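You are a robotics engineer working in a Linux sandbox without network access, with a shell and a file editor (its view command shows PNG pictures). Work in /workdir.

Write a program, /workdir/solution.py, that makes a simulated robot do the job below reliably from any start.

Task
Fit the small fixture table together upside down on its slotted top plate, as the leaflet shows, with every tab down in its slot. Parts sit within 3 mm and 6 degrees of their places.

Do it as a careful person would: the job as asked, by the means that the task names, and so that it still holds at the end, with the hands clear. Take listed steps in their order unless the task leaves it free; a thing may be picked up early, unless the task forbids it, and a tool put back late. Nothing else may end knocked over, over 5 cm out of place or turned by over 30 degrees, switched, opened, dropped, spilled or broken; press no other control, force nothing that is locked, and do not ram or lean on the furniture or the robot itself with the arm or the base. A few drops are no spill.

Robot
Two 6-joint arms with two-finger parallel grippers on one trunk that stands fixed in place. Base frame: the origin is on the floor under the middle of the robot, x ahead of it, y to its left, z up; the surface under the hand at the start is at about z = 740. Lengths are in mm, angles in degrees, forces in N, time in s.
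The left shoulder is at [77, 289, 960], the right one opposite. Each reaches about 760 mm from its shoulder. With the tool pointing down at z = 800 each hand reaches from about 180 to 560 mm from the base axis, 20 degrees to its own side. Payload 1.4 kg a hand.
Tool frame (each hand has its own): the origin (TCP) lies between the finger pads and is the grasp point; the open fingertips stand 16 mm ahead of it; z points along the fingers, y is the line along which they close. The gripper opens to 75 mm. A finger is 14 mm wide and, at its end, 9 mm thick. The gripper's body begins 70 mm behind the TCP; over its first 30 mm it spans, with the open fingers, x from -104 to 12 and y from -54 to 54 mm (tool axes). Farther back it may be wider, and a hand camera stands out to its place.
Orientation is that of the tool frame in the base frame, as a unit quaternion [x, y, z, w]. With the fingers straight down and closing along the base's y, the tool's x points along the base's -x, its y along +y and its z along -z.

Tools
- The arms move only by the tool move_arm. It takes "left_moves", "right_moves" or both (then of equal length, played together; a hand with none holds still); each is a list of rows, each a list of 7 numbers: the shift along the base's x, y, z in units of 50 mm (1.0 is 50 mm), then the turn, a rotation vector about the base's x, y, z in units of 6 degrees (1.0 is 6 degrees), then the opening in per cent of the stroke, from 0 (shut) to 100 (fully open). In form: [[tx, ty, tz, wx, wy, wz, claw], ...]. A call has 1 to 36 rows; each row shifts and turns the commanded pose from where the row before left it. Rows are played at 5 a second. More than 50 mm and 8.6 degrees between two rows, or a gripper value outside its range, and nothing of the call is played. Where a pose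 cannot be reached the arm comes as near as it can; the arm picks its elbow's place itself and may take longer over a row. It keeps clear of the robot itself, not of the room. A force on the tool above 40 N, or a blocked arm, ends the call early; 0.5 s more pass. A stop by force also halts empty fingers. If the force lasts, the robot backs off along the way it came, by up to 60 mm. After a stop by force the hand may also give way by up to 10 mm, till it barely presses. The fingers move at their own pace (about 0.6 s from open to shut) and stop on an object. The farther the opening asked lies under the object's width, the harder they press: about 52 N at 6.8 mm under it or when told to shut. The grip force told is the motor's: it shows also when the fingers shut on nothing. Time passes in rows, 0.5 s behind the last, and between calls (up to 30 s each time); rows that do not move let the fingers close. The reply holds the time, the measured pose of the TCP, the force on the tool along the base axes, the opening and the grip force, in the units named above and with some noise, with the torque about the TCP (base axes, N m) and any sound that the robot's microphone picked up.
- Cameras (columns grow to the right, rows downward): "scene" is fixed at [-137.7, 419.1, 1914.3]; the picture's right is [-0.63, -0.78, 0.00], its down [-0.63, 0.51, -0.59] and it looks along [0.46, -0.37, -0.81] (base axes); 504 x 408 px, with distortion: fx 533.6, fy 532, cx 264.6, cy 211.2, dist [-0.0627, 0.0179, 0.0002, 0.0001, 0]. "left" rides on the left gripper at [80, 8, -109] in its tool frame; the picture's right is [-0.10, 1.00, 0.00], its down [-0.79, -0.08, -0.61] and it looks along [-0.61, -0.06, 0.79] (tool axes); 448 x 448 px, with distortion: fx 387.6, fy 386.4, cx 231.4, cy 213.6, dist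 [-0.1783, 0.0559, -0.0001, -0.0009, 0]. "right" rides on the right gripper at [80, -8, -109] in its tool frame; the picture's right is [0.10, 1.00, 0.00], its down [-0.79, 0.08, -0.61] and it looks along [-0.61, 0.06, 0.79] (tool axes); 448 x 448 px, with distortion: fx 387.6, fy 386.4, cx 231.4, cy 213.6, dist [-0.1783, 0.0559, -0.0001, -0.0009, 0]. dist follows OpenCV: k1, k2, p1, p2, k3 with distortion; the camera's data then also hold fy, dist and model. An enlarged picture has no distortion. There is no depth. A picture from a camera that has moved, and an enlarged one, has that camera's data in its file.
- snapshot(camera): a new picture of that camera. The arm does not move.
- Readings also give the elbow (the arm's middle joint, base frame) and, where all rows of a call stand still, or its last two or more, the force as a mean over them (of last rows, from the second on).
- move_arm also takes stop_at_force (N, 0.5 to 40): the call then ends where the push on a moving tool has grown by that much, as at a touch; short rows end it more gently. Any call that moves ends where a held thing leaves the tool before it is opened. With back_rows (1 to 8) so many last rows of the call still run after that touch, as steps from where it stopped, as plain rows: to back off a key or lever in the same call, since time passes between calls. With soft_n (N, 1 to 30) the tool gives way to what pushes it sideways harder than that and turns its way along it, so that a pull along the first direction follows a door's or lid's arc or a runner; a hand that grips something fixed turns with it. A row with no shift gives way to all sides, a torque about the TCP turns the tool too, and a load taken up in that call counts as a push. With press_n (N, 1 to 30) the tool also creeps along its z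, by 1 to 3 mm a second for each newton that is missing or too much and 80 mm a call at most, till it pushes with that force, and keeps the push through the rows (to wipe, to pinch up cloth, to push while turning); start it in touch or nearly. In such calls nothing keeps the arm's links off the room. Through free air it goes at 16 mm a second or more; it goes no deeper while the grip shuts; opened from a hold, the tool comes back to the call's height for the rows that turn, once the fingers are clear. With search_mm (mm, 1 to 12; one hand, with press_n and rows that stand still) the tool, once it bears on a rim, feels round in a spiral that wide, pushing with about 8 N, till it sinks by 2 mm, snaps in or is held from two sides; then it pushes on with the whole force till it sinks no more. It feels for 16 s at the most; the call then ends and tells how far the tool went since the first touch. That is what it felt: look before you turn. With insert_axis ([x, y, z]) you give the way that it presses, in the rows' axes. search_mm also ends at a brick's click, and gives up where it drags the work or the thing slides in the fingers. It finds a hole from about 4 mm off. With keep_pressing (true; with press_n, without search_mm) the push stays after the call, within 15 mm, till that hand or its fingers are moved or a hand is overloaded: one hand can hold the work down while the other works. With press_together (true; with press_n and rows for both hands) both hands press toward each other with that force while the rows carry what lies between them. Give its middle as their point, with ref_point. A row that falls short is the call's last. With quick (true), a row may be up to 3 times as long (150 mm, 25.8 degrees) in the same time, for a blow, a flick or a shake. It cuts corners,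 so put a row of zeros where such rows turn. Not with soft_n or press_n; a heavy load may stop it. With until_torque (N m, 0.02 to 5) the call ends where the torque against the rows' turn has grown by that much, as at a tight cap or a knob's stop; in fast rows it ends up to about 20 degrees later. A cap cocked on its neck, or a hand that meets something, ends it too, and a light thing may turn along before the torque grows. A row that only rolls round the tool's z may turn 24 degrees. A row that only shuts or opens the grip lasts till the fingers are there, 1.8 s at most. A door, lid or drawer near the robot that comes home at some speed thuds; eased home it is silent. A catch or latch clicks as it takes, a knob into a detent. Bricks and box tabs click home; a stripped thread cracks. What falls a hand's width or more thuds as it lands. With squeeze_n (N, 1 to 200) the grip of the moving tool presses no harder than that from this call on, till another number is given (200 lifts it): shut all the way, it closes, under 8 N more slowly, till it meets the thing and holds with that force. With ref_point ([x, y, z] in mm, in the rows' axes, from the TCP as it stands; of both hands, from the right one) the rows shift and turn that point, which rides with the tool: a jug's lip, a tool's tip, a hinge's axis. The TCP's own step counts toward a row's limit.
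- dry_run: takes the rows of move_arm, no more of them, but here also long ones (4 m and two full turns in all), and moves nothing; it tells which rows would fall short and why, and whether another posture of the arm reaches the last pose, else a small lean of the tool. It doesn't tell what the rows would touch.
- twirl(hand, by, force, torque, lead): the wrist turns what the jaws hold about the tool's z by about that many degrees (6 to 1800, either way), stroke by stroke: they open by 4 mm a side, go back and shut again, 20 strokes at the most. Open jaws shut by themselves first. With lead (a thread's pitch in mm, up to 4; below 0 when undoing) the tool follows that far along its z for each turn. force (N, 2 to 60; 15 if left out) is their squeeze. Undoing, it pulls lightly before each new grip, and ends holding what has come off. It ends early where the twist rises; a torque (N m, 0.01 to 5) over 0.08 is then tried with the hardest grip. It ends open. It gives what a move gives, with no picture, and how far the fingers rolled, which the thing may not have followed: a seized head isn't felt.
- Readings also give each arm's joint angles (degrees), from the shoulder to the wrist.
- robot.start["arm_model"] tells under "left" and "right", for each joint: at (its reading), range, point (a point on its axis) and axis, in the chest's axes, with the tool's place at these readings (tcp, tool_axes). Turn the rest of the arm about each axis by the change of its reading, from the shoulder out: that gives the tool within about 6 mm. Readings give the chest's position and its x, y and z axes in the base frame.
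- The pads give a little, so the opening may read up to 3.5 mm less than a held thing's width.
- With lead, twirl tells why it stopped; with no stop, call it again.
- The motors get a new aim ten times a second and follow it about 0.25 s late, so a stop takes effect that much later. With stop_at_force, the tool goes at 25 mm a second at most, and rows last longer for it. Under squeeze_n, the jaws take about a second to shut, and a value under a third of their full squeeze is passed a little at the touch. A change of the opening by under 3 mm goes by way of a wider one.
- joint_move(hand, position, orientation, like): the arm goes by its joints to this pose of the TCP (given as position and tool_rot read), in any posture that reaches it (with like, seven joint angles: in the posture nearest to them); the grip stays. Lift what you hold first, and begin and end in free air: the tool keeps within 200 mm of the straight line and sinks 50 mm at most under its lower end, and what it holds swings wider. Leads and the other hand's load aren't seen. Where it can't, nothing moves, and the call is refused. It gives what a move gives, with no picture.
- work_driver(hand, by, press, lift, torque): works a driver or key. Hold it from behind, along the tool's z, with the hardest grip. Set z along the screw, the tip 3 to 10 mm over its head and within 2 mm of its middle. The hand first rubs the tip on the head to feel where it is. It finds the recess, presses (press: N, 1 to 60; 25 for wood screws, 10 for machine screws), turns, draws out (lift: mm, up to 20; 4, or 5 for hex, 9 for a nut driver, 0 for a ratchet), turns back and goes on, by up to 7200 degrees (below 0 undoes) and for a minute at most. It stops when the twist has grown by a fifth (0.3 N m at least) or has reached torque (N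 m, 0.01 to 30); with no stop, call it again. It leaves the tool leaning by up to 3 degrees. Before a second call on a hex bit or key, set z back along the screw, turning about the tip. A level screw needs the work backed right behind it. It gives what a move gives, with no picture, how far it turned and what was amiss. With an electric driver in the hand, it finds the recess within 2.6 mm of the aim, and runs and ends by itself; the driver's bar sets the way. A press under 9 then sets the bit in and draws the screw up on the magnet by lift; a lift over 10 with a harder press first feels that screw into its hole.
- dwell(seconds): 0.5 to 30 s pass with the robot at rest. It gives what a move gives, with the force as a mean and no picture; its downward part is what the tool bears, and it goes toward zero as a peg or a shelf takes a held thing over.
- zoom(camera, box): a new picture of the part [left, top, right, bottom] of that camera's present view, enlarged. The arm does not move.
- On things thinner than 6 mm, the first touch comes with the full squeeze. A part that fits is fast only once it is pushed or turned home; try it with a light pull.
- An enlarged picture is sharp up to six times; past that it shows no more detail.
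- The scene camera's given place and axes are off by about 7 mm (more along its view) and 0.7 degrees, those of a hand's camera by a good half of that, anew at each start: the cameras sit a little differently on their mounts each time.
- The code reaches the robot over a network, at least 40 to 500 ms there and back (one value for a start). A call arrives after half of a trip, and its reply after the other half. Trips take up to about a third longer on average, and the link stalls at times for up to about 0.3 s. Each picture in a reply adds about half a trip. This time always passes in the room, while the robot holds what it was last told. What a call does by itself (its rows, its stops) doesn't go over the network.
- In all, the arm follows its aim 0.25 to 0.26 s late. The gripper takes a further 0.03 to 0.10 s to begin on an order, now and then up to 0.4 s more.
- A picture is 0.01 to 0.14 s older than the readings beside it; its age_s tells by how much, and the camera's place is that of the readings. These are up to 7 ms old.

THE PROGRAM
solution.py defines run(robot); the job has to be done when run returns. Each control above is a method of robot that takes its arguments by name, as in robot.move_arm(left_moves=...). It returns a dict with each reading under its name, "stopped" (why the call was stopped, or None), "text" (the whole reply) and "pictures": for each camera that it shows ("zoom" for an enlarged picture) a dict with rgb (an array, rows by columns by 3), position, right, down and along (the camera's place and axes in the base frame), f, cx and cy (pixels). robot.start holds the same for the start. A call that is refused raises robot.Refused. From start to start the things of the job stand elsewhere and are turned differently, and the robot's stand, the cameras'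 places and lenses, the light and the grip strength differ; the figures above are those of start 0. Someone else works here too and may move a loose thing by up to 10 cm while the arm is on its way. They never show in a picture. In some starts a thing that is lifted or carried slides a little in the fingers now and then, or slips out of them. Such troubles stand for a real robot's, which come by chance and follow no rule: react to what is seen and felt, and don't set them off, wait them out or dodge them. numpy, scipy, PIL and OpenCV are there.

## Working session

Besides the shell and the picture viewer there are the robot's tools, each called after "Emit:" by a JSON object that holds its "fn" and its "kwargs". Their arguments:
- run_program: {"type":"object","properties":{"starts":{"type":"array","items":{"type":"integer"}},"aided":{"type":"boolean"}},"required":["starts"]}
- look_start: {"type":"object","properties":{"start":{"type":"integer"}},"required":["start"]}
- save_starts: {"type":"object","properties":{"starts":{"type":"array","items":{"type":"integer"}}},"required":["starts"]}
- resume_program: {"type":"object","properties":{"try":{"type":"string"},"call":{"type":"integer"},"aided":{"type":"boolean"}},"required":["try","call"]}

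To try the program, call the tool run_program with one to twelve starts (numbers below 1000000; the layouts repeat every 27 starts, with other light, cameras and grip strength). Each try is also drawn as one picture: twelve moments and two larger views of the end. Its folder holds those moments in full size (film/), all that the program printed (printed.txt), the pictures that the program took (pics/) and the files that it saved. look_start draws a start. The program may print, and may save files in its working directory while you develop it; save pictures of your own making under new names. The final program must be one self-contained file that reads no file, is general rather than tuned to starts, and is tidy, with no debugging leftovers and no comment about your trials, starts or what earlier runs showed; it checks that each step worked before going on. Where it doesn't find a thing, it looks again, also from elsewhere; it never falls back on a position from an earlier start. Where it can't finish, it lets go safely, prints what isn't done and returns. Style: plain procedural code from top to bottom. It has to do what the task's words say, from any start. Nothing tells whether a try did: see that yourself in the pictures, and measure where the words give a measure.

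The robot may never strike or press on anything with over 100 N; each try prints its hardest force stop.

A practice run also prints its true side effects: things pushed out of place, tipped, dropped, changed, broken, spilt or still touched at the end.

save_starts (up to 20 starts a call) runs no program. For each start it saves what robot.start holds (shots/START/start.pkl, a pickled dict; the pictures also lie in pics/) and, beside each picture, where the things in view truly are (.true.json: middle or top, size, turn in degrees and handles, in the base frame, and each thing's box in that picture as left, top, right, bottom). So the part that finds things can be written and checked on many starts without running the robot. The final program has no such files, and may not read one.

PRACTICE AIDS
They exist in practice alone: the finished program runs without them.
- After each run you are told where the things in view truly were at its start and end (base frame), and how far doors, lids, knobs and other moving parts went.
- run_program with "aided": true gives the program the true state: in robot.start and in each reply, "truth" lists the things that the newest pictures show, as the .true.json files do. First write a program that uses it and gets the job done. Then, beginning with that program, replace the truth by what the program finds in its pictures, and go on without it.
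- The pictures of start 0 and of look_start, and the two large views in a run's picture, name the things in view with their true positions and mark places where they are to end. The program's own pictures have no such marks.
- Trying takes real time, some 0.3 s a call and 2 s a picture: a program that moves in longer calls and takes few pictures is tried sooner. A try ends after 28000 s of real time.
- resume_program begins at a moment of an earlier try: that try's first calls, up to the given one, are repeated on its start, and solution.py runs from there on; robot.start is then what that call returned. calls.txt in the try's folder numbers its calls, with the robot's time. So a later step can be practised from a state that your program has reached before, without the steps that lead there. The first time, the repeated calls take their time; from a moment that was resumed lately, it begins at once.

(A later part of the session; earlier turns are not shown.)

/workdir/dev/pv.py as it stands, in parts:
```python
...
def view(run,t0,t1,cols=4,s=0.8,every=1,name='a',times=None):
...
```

Emit:
{"fn": "run_program", "kwargs": {"starts": [278,279,280,281,282,283,284,285,286,287]}}

```text
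start 278: the program ran to its end; ended at 998 s after 478 calls; force stops 0; side effects: none; picture: runs/065_start278/film.png
truly, at the start (base frame, mm): long rib middle [454.0, 407.0, 767.0], turned 0.0 degrees; long rib middle [454.0, 361.0, 767.0], turned 0.0 degrees; cross rib middle [494.0, -25.0, 767.0], turned 0.0 degrees; cross rib middle [494.0, -65.0, 767.0], turned 0.0 degrees; cross rib middle [494.0, -105.0, 767.0], turned 0.0 degrees; cross rib middle [494.0, -145.0, 767.0], turned 0.0 degrees; long apron middle [454.0, 499.0, 767.0], turned 0.0 degrees; long apron middle [454.0, 453.0, 767.0], turned 0.0 degrees; short apron middle [494.0, -185.0, 767.0], turned 0.0 degrees; short apron middle [494.0, -225.0, 767.0], turned 0.0 degrees; square leg middle [364.0, -245.0, 785.0], turned -39.0 degrees; square leg middle [454.0, -329.0, 785.0], turned 15.0 degrees; square leg middle [361.0, -97.0, 785.0], turned 85.0 degrees; square leg middle [288.0, 52.0, 785.0], turned 33.0 degrees; drive roll middle [359.0, -475.0, 746.0], turned -90.0 degrees; slotted top plate middle [439.0, 160.0, 743.0], turned -90.0 degrees
truly, at the end (base frame, mm): long rib middle [478.0, 160.0, 761.0], turned -90.0 degrees; long rib middle [400.0, 160.0, 761.0], turned -90.0 degrees; cross rib middle [439.0, 238.0, 761.0], turned 0.0 degrees; cross rib middle [439.0, 186.0, 761.0], turned 0.0 degrees; cross rib middle [439.0, 134.0, 761.0], turned 0.0 degrees; cross rib middle [439.0, 81.0, 761.0], turned 0.0 degrees; long apron middle [363.0, 160.0, 761.0], turned -90.0 degrees; long apron middle [515.0, 160.0, 761.0], turned -90.0 degrees; short apron middle [439.0, 44.0, 761.0], turned 0.0 degrees; short apron middle [439.0, 276.0, 761.0], turned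 0.0 degrees; square leg middle [381.0, 62.0, 791.0], turned 0.0 degrees; square leg middle [496.0, 62.0, 791.0], turned 0.0 degrees; square leg middle [381.0, 257.0, 791.0], turned 180.0 degrees; square leg middle [496.0, 257.0, 791.0], turned 90.0 degrees; drive roll middle [359.0, -475.0, 746.0], turned -90.0 degrees; drive roll middle [359.0, -555.0, 746.0], turned -90.0 degrees
The table is put together.

start 279: the program ran to its end; ended at 995 s after 482 calls; force stops 0; side effects: none; picture: runs/065_start279/film.png
truly, at the start (base frame, mm): long rib middle [504.0, 307.0, 767.0], turned 0.0 degrees; long rib middle [504.0, 261.0, 767.0], turned 0.0 degrees; cross rib middle [544.0, -125.0, 767.0], turned 0.0 degrees; cross rib middle [544.0, -165.0, 767.0], turned 0.0 degrees; cross rib middle [544.0, -205.0, 767.0], turned 0.0 degrees; cross rib middle [544.0, -245.0, 767.0], turned 0.0 degrees; long apron middle [504.0, 399.0, 767.0], turned 0.0 degrees; long apron middle [504.0, 353.0, 767.0], turned 0.0 degrees; short apron middle [544.0, -285.0, 767.0], turned 0.0 degrees; short apron middle [544.0, -325.0, 767.0], turned 0.0 degrees; square leg middle [423.0, -155.0, 785.0], turned 143.0 degrees; square leg middle [335.0, -299.0, 785.0], turned -117.0 degrees; square leg middle [369.0, -42.0, 785.0], turned 95.0 degrees; square leg middle [413.0, -364.0, 785.0], turned -135.0 degrees; slotted top plate middle [489.0, 60.0, 743.0], turned -90.0 degrees; drive roll middle [409.0, -575.0, 746.0], turned -90.0 degrees
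truly, at the end (base frame, mm): long rib middle [450.0, 60.0, 761.0], turned -90.0 degrees; long rib middle [528.0, 60.0, 761.0], turned -90.0 degrees; cross rib middle [489.0, 139.0, 761.0], turned 0.0 degrees; cross rib middle [489.0, 86.0, 761.0], turned 0.0 degrees; cross rib middle [489.0, -18.0, 761.0], turned 0.0 degrees; cross rib middle [489.0, 34.0, 761.0], turned 0.0 degrees; long apron middle [565.0, 60.0, 761.0], turned -90.0 degrees; long apron middle [413.0, 60.0, 761.0], turned -90.0 degrees; short apron middle [489.0, -56.0, 761.0], turned 0.0 degrees; short apron middle [489.0, 176.0, 761.0], turned 0.0 degrees; square leg middle [431.0, 157.0, 791.0], turned -180.0 degrees; square leg middle [547.0, -38.0, 791.0], turned -90.0 degrees; square leg middle [547.0, 157.0, 791.0], turned -180.0 degrees; square leg middle [431.0, -38.0, 791.0], turned -90.0 degrees; drive roll middle [409.0, -575.0, 746.0], turned -90.0 degrees; drive roll middle [409.0, -655.0, 746.0], turned -90.0 degrees
The table is put together.

start 280: the program ran to its end; ended at 950 s after 459 calls; force stops 0; side effects: none; picture: runs/065_start280/film.png
truly, at the start (base frame, mm): long rib middle [404.0, 307.0, 767.0], turned 0.0 degrees; long rib middle [404.0, 261.0, 767.0], turned 0.0 degrees; cross rib middle [444.0, -125.0, 767.0], turned 0.0 degrees; cross rib middle [444.0, -165.0, 767.0], turned 0.0 degrees; cross rib middle [444.0, -205.0, 767.0], turned 0.0 degrees; cross rib middle [444.0, -245.0, 767.0], turned 0.0 degrees; long apron middle [404.0, 399.0, 767.0], turned 0.0 degrees; long apron middle [404.0, 353.0, 767.0], turned 0.0 degrees; short apron middle [444.0, -285.0, 767.0], turned 0.0 degrees; short apron middle [444.0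, -325.0, 767.0], turned 0.0 degrees; square leg middle [310.0, -172.0, 785.0], turned -164.0 degrees; square leg middle [387.0, -424.0, 785.0], turned -91.0 degrees; square leg middle [241.0, -240.0, 785.0], turned -92.0 degrees; square leg middle [287.0, -330.0, 785.0], turned 158.0 degrees; slotted top plate middle [389.0, 60.0, 743.0], turned -90.0 degrees; leaflet middle [674.0, -51.0, 873.0], turned -89.0 degrees
truly, at the end (base frame, mm): long rib middle [428.0, 60.0, 761.0], turned -90.0 degrees; long rib middle [351.0, 60.0, 761.0], turned -90.0 degrees; cross rib middle [389.0, 86.0, 761.0], turned 0.0 degrees; cross rib middle [389.0, 34.0, 761.0], turned 0.0 degrees; cross rib middle [389.0, -18.0, 761.0], turned 0.0 degrees; cross rib middle [389.0, 139.0, 761.0], turned 0.0 degrees; long apron middle [465.0, 60.0, 761.0], turned -90.0 degrees; long apron middle [313.0, 60.0, 761.0], turned -90.0 degrees; short apron middle [389.0, -56.0, 761.0], turned 0.0 degrees; short apron middle [389.0, 176.0, 761.0], turned 0.0 degrees; square leg middle [447.0, 157.0, 791.0], turned -90.0 degrees; square leg middle [331.0, -38.0, 791.0], turned -90.0 degrees; square leg middle [332.0, 157.0, 791.0], turned -90.0 degrees; square leg middle [446.0, -38.0, 791.0], turned -180.0 degrees; drive roll middle [309.0, -575.0, 746.0], turned -90.0 degrees; pressure arm middle [396.0, -600.0, 754.0], turned -86.0 degrees
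The table is put together.

start 281: the program ran to its end; ended at 1177 s after 502 calls; force stops 0; side effects: none; picture: runs/065_start281/film.png
truly, at the start (base frame, mm): long rib middle [454.0, 307.0, 767.0], turned 0.0 degrees; long rib middle [454.0, 261.0, 767.0], turned 0.0 degrees; cross rib middle [494.0, -125.0, 767.0], turned 0.0 degrees; cross rib middle [494.0, -165.0, 767.0], turned 0.0 degrees; cross rib middle [494.0, -205.0, 767.0], turned 0.0 degrees; cross rib middle [494.0, -245.0, 767.0], turned 0.0 degrees; long apron middle [454.0, 399.0, 767.0], turned 0.0 degrees; long apron middle [454.0, 353.0, 767.0], turned 0.0 degrees; short apron middle [494.0, -285.0, 767.0], turned 0.0 degrees; short apron middle [494.0, -325.0, 767.0], turned 0.0 degrees; square leg middle [567.0, -17.0, 785.0], turned -73.0 degrees; square leg middle [291.0, 80.0, 785.0], turned -113.0 degrees; square leg middle [388.0, -119.0, 785.0], turned -5.0 degrees; square leg middle [272.0, -51.0, 785.0], turned -133.0 degrees; slotted top plate middle [439.0, 60.0, 743.0], turned -90.0 degrees; drive roll middle [359.0, -575.0, 746.0], turned -90.0 degrees
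truly, at the end (base frame, mm): long rib middle [478.0, 60.0, 761.0], turned -90.0 degrees; long rib middle [400.0, 60.0, 761.0], turned -90.0 degrees; cross rib middle [439.0, -18.0, 761.0], turned 0.0 degrees; cross rib middle [439.0, 86.0, 761.0], turned 0.0 degrees; cross rib middle [439.0, 138.0, 761.0], turned 0.0 degrees; cross rib middle [439.0, 34.0, 761.0], turned 0.0 degrees; long apron middle [515.0, 60.0, 761.0], turned -90.0 degrees; long apron middle [363.0, 60.0, 761.0], turned -90.0 degrees; short apron middle [439.0, -56.0, 761.0], turned 0.0 degrees; short apron middle [439.0, 176.0, 761.0], turned 0.0 degrees; square leg middle [496.0, -37.0, 791.0], turned -90.0 degrees; square leg middle [381.0, 157.0, 791.0], turned -90.0 degrees; square leg middle [381.0, -38.0, 791.0], turned 0.0 degrees; square leg middle [496.0, 157.0, 791.0], turned -90.0 degrees; drive roll middle [359.0, -575.0, 746.0], turned -90.0 degrees; drive roll middle [359.0, -655.0, 746.0], turned -90.0 degrees
The table is put together.

start 282: the program ran to its end; ended at 883 s after 436 calls; force stops 0; side effects: none; picture: runs/065_start282/film.png
truly, at the start (base frame, mm): long rib middle [454.0, 307.0, 767.0], turned 0.0 degrees; long rib middle [454.0, 261.0, 767.0], turned 0.0 degrees; cross rib middle [494.0, -125.0, 767.0], turned 0.0 degrees; cross rib middle [494.0, -165.0, 767.0], turned 0.0 degrees; cross rib middle [494.0, -205.0, 767.0], turned 0.0 degrees; cross rib middle [494.0, -245.0, 767.0], turned 0.0 degrees; long apron middle [454.0, 399.0, 767.0], turned 0.0 degrees; long apron middle [454.0, 353.0, 767.0], turned 0.0 degrees; short apron middle [494.0, -285.0, 767.0], turned 0.0 degrees; short apron middle [494.0,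 -325.0, 767.0], turned 0.0 degrees; square leg middle [336.0, -166.0, 785.0], turned 74.0 degrees; square leg middle [317.0, -105.0, 785.0], turned 129.0 degrees; square leg middle [600.0, 16.0, 785.0], turned 60.0 degrees; square leg middle [351.0, -346.0, 785.0], turned 0.0 degrees; drive roll middle [359.0, -575.0, 746.0], turned -90.0 degrees; drive roll middle [359.0, -655.0, 746.0], turned -90.0 degrees
truly, at the end (base frame, mm): long rib middle [400.0, 60.0, 761.0], turned -90.0 degrees; long rib middle [478.0, 60.0, 761.0], turned -90.0 degrees; cross rib middle [439.0, -19.0, 761.0], turned 0.0 degrees; cross rib middle [439.0, 34.0, 761.0], turned 0.0 degrees; cross rib middle [439.0, 86.0, 761.0], turned 0.0 degrees; cross rib middle [439.0, 138.0, 761.0], turned 0.0 degrees; long apron middle [515.0, 60.0, 761.0], turned -90.0 degrees; long apron middle [363.0, 60.0, 761.0], turned -90.0 degrees; short apron middle [439.0, -56.0, 761.0], turned 0.0 degrees; short apron middle [439.0, 176.0, 761.0], turned 0.0 degrees; square leg middle [382.0, 157.0, 791.0], turned 180.0 degrees; square leg middle [381.0, -38.0, 791.0], turned 90.0 degrees; square leg middle [496.0, 157.0, 791.0], turned 90.0 degrees; square leg middle [496.0, -38.0, 791.0], turned 0.0 degrees; drive roll middle [359.0, -575.0, 746.0], turned -90.0 degrees; drive roll middle [359.0, -655.0, 746.0], turned -90.0 degrees
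The table is put together.

start 283: the program ran to its end; ended at 1065 s after 494 calls; force stops 0; side effects: none; picture: runs/065_start283/film.png
truly, at the start (base frame, mm): long rib middle [454.0, 407.0, 767.0], turned 0.0 degrees; long rib middle [454.0, 361.0, 767.0], turned 0.0 degrees; cross rib middle [494.0, -25.0, 767.0], turned 0.0 degrees; cross rib middle [494.0, -65.0, 767.0], turned 0.0 degrees; cross rib middle [494.0, -105.0, 767.0], turned 0.0 degrees; cross rib middle [494.0, -145.0, 767.0], turned 0.0 degrees; long apron middle [454.0, 499.0, 767.0], turned 0.0 degrees; long apron middle [454.0, 453.0, 767.0], turned 0.0 degrees; short apron middle [494.0, -185.0, 767.0], turned 0.0 degrees; short apron middle [494.0, -225.0, 767.0], turned 0.0 degrees; square leg middle [347.0, -67.0, 785.0], turned -82.0 degrees; square leg middle [370.0, -186.0, 785.0], turned -151.0 degrees; square leg middle [366.0, -5.0, 785.0], turned -179.0 degrees; drive roll middle [359.0, -475.0, 746.0], turned -90.0 degrees; drive roll middle [359.0, -555.0, 746.0], turned -90.0 degrees; pressure arm middle [446.0, -500.0, 754.0], turned -86.0 degrees
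truly, at the end (base frame, mm): long rib middle [400.0, 160.0, 761.0], turned -90.0 degrees; long rib middle [478.0, 160.0, 761.0], turned -90.0 degrees; cross rib middle [439.0, 186.0, 761.0], turned 0.0 degrees; cross rib middle [439.0, 239.0, 761.0], turned 0.0 degrees; cross rib middle [439.0, 134.0, 761.0], turned 0.0 degrees; cross rib middle [439.0, 82.0, 761.0], turned 0.0 degrees; long apron middle [515.0, 160.0, 761.0], turned -90.0 degrees; long apron middle [363.0, 160.0, 761.0], turned -90.0 degrees; short apron middle [439.0, 276.0, 761.0], turned 0.0 degrees; short apron middle [439.0, 44.0, 761.0], turned 0.0 degrees; square leg middle [382.0, 257.0, 791.0], turned 0.0 degrees; square leg middle [382.0, 62.0, 791.0], turned -90.0 degrees; square leg middle [497.0, 257.0, 791.0], turned 180.0 degrees; square leg middle [497.0, 62.0, 791.0], turned 90.0 degrees; drive roll middle [359.0, -475.0, 746.0], turned -90.0 degrees; drive roll middle [359.0, -555.0, 746.0], turned -90.0 degrees
The table is put together.

start 284: the program ran to its end; ended at 1161 s after 498 calls; force stops 0; side effects: none; picture: runs/065_start284/film.png
truly, at the start (base frame, mm): long rib middle [454.0, 207.0, 767.0], turned 0.0 degrees; long rib middle [454.0, 161.0, 767.0], turned 0.0 degrees; cross rib middle [494.0, -225.0, 767.0], turned 0.0 degrees; cross rib middle [494.0, -265.0, 767.0], turned 0.0 degrees; cross rib middle [494.0, -305.0, 767.0], turned 0.0 degrees; cross rib middle [494.0, -345.0, 767.0], turned 0.0 degrees; long apron middle [454.0, 299.0, 767.0], turned 0.0 degrees; long apron middle [454.0, 253.0, 767.0], turned 0.0 degrees; short apron middle [494.0, -385.0, 767.0], turned 0.0 degrees; short apron middle [494.0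, -425.0, 767.0], turned 0.0 degrees; square leg middle [285.0, -95.0, 785.0], turned -140.0 degrees; square leg middle [284.0, -219.0, 785.0], turned 175.0 degrees; square leg middle [335.0, -505.0, 785.0], turned -178.0 degrees; square leg middle [672.0, -443.0, 785.0], turned 50.0 degrees; slotted top plate middle [439.0, -40.0, 743.0], turned -90.0 degrees; drive roll middle [359.0, -675.0, 746.0], turned -90.0 degrees
truly, at the end (base frame, mm): long rib middle [401.0, -40.0, 761.0], turned -90.0 degrees; long rib middle [478.0, -40.0, 761.0], turned -90.0 degrees; cross rib middle [439.0, -66.0, 761.0], turned 0.0 degrees; cross rib middle [439.0, 38.0, 761.0], turned 0.0 degrees; cross rib middle [439.0, -14.0, 761.0], turned 0.0 degrees; cross rib middle [439.0, -119.0, 761.0], turned 0.0 degrees; long apron middle [515.0, -40.0, 761.0], turned -90.0 degrees; long apron middle [363.0, -40.0, 761.0], turned -90.0 degrees; short apron middle [439.0, -156.0, 761.0], turned 0.0 degrees; short apron middle [439.0, 76.0, 761.0], turned 0.0 degrees; square leg middle [497.0, 57.0, 791.0], turned -90.0 degrees; square leg middle [382.0, -138.0, 791.0], turned 180.0 degrees; square leg middle [497.0, -138.0, 791.0], turned -180.0 degrees; square leg middle [382.0, 58.0, 791.0], turned -180.0 degrees; drive roll middle [359.0, -675.0, 746.0], turned -90.0 degrees; welded pipe middle [379.0, 715.0, 760.0], turned -90.0 degrees
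The table is put together.

start 285: the program ran to its end; ended at 970 s after 442 calls; force stops 0; side effects: none; picture: runs/065_start285/film.png
truly, at the start (base frame, mm): long rib middle [454.0, 357.0, 767.0], turned 0.0 degrees; long rib middle [454.0, 311.0, 767.0], turned 0.0 degrees; cross rib middle [494.0, -75.0, 767.0], turned 0.0 degrees; cross rib middle [494.0, -115.0, 767.0], turned 0.0 degrees; cross rib middle [494.0, -155.0, 767.0], turned 0.0 degrees; cross rib middle [494.0, -195.0, 767.0], turned 0.0 degrees; long apron middle [454.0, 449.0, 767.0], turned 0.0 degrees; long apron middle [454.0, 403.0, 767.0], turned 0.0 degrees; short apron middle [494.0, -235.0, 767.0], turned 0.0 degrees; short apron middle [494.0, -275.0, 767.0], turned 0.0 degrees; square leg middle [286.0, 0.0, 785.0], turned -50.0 degrees; square leg middle [269.0, -80.0, 785.0], turned 76.0 degrees; square leg middle [372.0, -206.0, 785.0], turned -108.0 degrees; square leg middle [284.0, -242.0, 785.0], turned -157.0 degrees; slotted top plate middle [439.0, 110.0, 743.0], turned -90.0 degrees; drive roll middle [359.0, -525.0, 746.0], turned -90.0 degrees
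truly, at the end (base frame, mm): long rib middle [478.0, 110.0, 761.0], turned -90.0 degrees; long rib middle [401.0, 110.0, 761.0], turned -90.0 degrees; cross rib middle [439.0, 188.0, 761.0], turned 0.0 degrees; cross rib middle [439.0, 136.0, 761.0], turned 0.0 degrees; cross rib middle [439.0, 84.0, 761.0], turned 0.0 degrees; cross rib middle [439.0, 31.0, 761.0], turned 0.0 degrees; long apron middle [363.0, 110.0, 761.0], turned -90.0 degrees; long apron middle [515.0, 110.0, 761.0], turned -90.0 degrees; short apron middle [439.0, 226.0, 761.0], turned 0.0 degrees; short apron middle [439.0, -6.0, 761.0], turned 0.0 degrees; square leg middle [496.0, 207.0, 791.0], turned 0.0 degrees; square leg middle [382.0, 207.0, 791.0], turned 180.0 degrees; square leg middle [496.0, 12.0, 791.0], turned -90.0 degrees; square leg middle [381.0, 12.0, 791.0], turned -90.0 degrees; drive roll middle [359.0, -525.0, 746.0], turned -90.0 degrees; drive roll middle [359.0, -605.0, 746.0], turned -90.0 degrees
422 s: the right arm was stopped: stopped in row 10 (right hand): the held thing left the tool; the commanded pose is now the measured one
The table is put together.

start 286: the program ran to its end; ended at 1039 s after 449 calls; force stops 0; side effects: none; picture: runs/065_start286/film.png
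truly, at the start (base frame, mm): long rib middle [454.0, 257.0, 767.0], turned 0.0 degrees; long rib middle [454.0, 211.0, 767.0], turned 0.0 degrees; cross rib middle [494.0, -175.0, 767.0], turned 0.0 degrees; cross rib middle [494.0, -215.0, 767.0], turned 0.0 degrees; cross rib middle [494.0, -255.0, 767.0], turned 0.0 degrees; cross rib middle [494.0, -295.0, 767.0], turned 0.0 degrees; long apron middle [454.0, 349.0, 767.0], turned 0.0 degrees; long apron middle [454.0, 303.0, 767.0], turned 0.0 degrees; short apron middle [494.0, -335.0, 767.0], turned 0.0 degrees; short apron middle [494.0, -375.0, 767.0], turned 0.0 degrees; square leg middle [368.0, -382.0, 785.0], turned -107.0 degrees; square leg middle [314.0, -37.0, 785.0], turned 169.0 degrees; square leg middle [293.0, -114.0, 785.0], turned 15.0 degrees; square leg middle [290.0, -313.0, 785.0], turned 125.0 degrees; slotted top plate middle [439.0, 10.0, 743.0], turned -90.0 degrees; drive roll middle [359.0, -625.0, 746.0], turned -90.0 degrees
truly, at the end (base frame, mm): long rib middle [400.0, 10.0, 761.0], turned -90.0 degrees; long rib middle [478.0, 10.0, 761.0], turned -90.0 degrees; cross rib middle [439.0, -16.0, 761.0], turned 0.0 degrees; cross rib middle [439.0, -69.0, 761.0], turned 0.0 degrees; cross rib middle [439.0, 88.0, 761.0], turned 0.0 degrees; cross rib middle [439.0, 36.0, 761.0], turned 0.0 degrees; long apron middle [515.0, 10.0, 761.0], turned -90.0 degrees; long apron middle [363.0, 10.0, 761.0], turned -90.0 degrees; short apron middle [439.0, 126.0, 761.0], turned 0.0 degrees; short apron middle [439.0, -106.0, 761.0], turned 0.0 degrees; square leg middle [496.0, -88.0, 791.0], turned -90.0 degrees; square leg middle [381.0, -88.0, 791.0], turned 90.0 degrees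; square leg middle [497.0, 107.0, 791.0], turned 90.0 degrees; square leg middle [382.0, 107.0, 791.0], turned 180.0 degrees; drive roll middle [359.0, -625.0, 746.0], turned -90.0 degrees; pressure arm middle [446.0, -650.0, 754.0], turned -86.0 degrees
589 s: the left arm was stopped: stopped in row 10 (left hand): the held thing left the tool; the commanded pose is now the measured one
The table is put together.

start 287: the program ran to its end; ended at 922 s after 434 calls; force stops 0; side effects: none; picture: runs/065_start287/film.png
truly, at the start (base frame, mm): long rib middle [454.0, 307.0, 767.0], turned 0.0 degrees; long rib middle [454.0, 261.0, 767.0], turned 0.0 degrees; cross rib middle [494.0, -125.0, 767.0], turned 0.0 degrees; cross rib middle [494.0, -165.0, 767.0], turned 0.0 degrees; cross rib middle [494.0, -205.0, 767.0], turned 0.0 degrees; cross rib middle [494.0, -245.0, 767.0], turned 0.0 degrees; long apron middle [454.0, 399.0, 767.0], turned 0.0 degrees; long apron middle [454.0, 353.0, 767.0], turned 0.0 degrees; short apron middle [494.0, -285.0, 767.0], turned 0.0 degrees; short apron middle [494.0, -325.0, 767.0], turned 0.0 degrees; square leg middle [367.0, -307.0, 785.0], turned 99.0 degrees; square leg middle [431.0, -421.0, 785.0], turned -41.0 degrees; square leg middle [374.0, -185.0, 785.0], turned 97.0 degrees; square leg middle [358.0, -391.0, 785.0], turned 97.0 degrees; drive roll middle [359.0, -575.0, 746.0], turned -90.0 degrees; slotted top plate middle [439.0, 60.0, 743.0], turned -90.0 degrees
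truly, at the end (base frame, mm): long rib middle [478.0, 60.0, 761.0], turned -90.0 degrees; long rib middle [401.0, 60.0, 761.0], turned -90.0 degrees; cross rib middle [439.0, 86.0, 761.0], turned 0.0 degrees; cross rib middle [439.0, 34.0, 761.0], turned 0.0 degrees; cross rib middle [439.0, -18.0, 761.0], turned 0.0 degrees; cross rib middle [439.0, 139.0, 761.0], turned 0.0 degrees; long apron middle [515.0, 60.0, 761.0], turned -90.0 degrees; long apron middle [363.0, 60.0, 761.0], turned -90.0 degrees; short apron middle [439.0, 176.0, 761.0], turned 0.0 degrees; short apron middle [439.0, -56.0, 761.0], turned 0.0 degrees; square leg middle [496.0, -38.0, 791.0], turned 90.0 degrees; square leg middle [381.0, -38.0, 791.0], turned 0.0 degrees; square leg middle [496.0, 157.0, 791.0], turned 180.0 degrees; square leg middle [382.0, 158.0, 791.0], turned 180.0 degrees; drive roll middle [359.0, -575.0, 746.0], turned -90.0 degrees; drive roll middle [359.0, -655.0, 746.0], turned -90.0 degrees
The table is put together.
```

```bash
cd /workdir; cmp solution.py old/final_065.py && echo same; for s in 278 279 280 281 282 283 284 285 286 287; do d=runs/065_start$s; echo "== $s: $(wc -l < $d/calls.txt) calls; printed: $(cat $d/printed.txt | tr '\n' '|' | cut -c1-300)"; grep -i -c -E "thud|left the tool|crack" $d/calls.txt; done; head -c 1500 runs/065_start285/calls.txt; ls runs/065_start285
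```

```text
same
== 278: 478 calls; printed: The table is put together.|
0
== 279: 482 calls; printed: The table is put together.|
0
== 280: 459 calls; printed: The table is put together.|
0
== 281: 502 calls; printed: The table is put together.|
0
== 282: 436 calls; printed: The table is put together.|
0
== 283: 494 calls; printed: The table is put together.|
0
== 284: 498 calls; printed: The table is put together.|
0
== 285: 442 calls; printed: 422 s: the right arm was stopped: stopped in row 10 (right hand): the held thing left the tool; the commanded pose is now the measured one|The table is put together.|
0
== 286: 449 calls; printed: 589 s: the left arm was stopped: stopped in row 10 (left hand): the held thing left the tool; the commanded pose is now the measured one|The table is put together.|
0
== 287: 434 calls; printed: The table is put together.|
0
1 3.0 s move_arm
2 6.2 s move_arm
3 6.5 s snapshot
4 8.8 s move_arm
5 9.0 s snapshot
6 11.3 s move_arm
7 11.6 s snapshot
8 13.9 s move_arm
9 14.1 s snapshot
10 16.4 s move_arm
11 16.7 s snapshot
12 20.0 s move_arm
13 20.3 s snapshot
14 22.5 s move_arm
15 22.8 s snapshot
16 25.0 s move_arm
17 25.3 s snapshot
18 38.4 s move_arm
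19 38.7 s snapshot
20 42.7 s move_arm
21 43.0 s snapshot
22 47.4 s move_arm
23 47.7 s snapshot
24 51.2 s move_arm
25 51.5 s snapshot
26 55.7 s move_arm
27 56.0 s snapshot
28 59.4 s move_arm
29 59.7 s snapshot
30 67.0 s move_arm
31 69.5 s move_arm
32 69.8 s snapshot
33 72.0 s move_arm
34 72.2 s snapshot
35 74.4 s move_arm
36 74.6 s snapshot
37 76.8 s move_arm
38 77.1 s snapshot
39 79.4 s move_arm
40 79.7 s snapshot
41 82.8 s move_arm
42 83.1 s snapshot
43 85.3 s move_arm
44 85.6 s snapshot
45 87.8 s move_arm
46 88.0 s snapshot
47 103.8 s move_arm
48 104.1 s snapshot
49 108.4 s move_arm
50 108.6 s snapshot
51 115.2 s move_arm
52 115.5 s snapshot
53 119.3 s move_arm
54 119.7 s snapshot
55 124.2 s move_arm
56 124.5 s snapshot
57 129.3 s move_arm
58 129.6 s snapshot
59 155.8 s move_arm
60 158.3 s move_arm
61 158.6 s snapshot
62 161.8 s move_arm
63 163.9 s move_arm
64 164.9 s move_arm
65 166.1 s move_arm
66 166.3 s snapshot
67 174.1 s move_arm
68 174.4 s snapshot
69 176.4 s move_arm
70 178.7 s move_arm
71 181.9 s move_arm
72 185.1 s move_arm
73 186.5 s move_arm
74 188.7 s move_arm
75 190.3 s move_arm
76 190.6 s snapshot
77 192.7 s move_arm
78 194.7 s move_arm
calls.txt
film
film.png
pics
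printed.txt
solution.py
```

View /workdir/runs/065_start285/film.png

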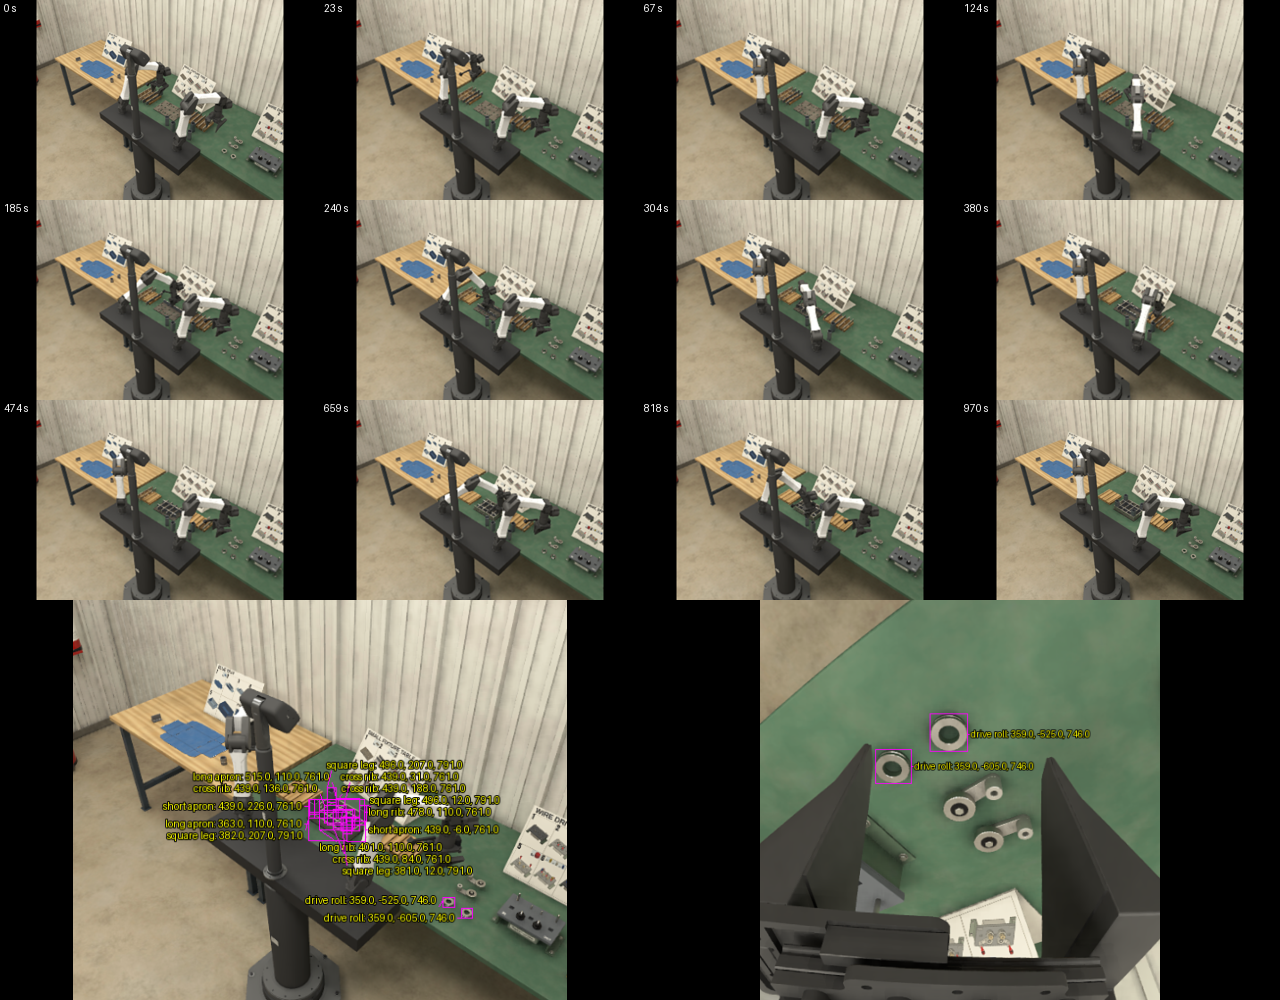

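View /workdir/runs/065_start286/film.png

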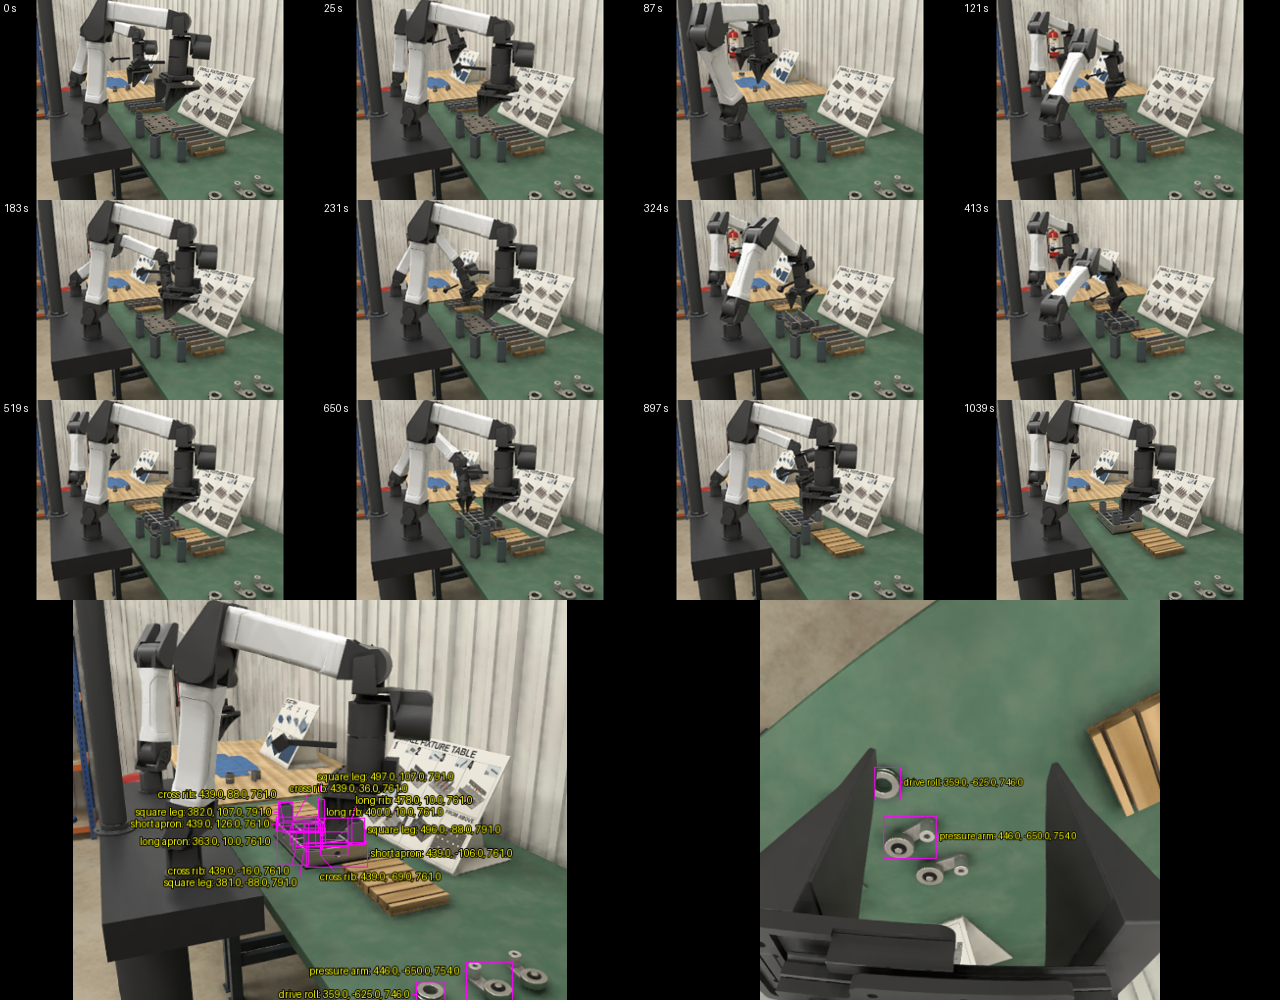

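```bash
cd /workdir; cat dev/pv.py | head -40; python3 - <<'E'
exec(open('dev/pv.py').read())
import shutil
view('065_start285',412,470,4,0.7)
shutil.copy('view/a.png','view/s285.png')
view('065_start286',578,660,4,0.7)
shutil.copy('view/a.png','view/s286.png')
E
```

```text
import glob,json,cv2,numpy as np,sys,re
def pics(run):
    fs=sorted(glob.glob(f'/workdir/runs/{run}/pics/*.png'),key=lambda f:int(f.split('/')[-1].split('_')[0]))
    calls=[l.split() for l in open(f'/workdir/runs/{run}/calls.txt')]
    snaps=[(int(c[0]),float(c[1])) for c in calls if c[3]=='snapshot']
    fs=[f for f in fs if not f.split('/')[-1].startswith('000_')]
    return fs,snaps
def view(run,t0,t1,cols=4,s=0.8,every=1,name='a',times=None):
    fs,snaps=pics(run); ims=[]
    assert len(fs)==len(snaps),(len(fs),len(snaps))
    sel=[(f,c,t) for f,(c,t) in zip(fs,snaps) if t0<=t<=t1][::every]
    if times: sel=[min(sel,key=lambda x:abs(x[2]-t)) for t in times]
    for f,c,t in sel:
        im=cv2.resize(cv2.imread(f),None,fx=s,fy=s,interpolation=cv2.INTER_AREA if s<1 else cv2.INTER_CUBIC); cv2.putText(im,'%d %.0fs %s'%(c,t,f.split('/')[-1][:-4]),(3,14),0,0.45,(0,255,255),1); ims.append(im)
    H,W=ims[0].shape[:2]; M=np.zeros((H*((len(ims)+cols-1)//cols),W*cols,3),np.uint8)
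    for k,i in enumerate(ims): M[k//cols*H:k//cols*H+H,k%cols*W:k%cols*W+W]=i
    cv2.imwrite(f'/workdir/view/{name}.png',M); print(len(ims))
7
7
```

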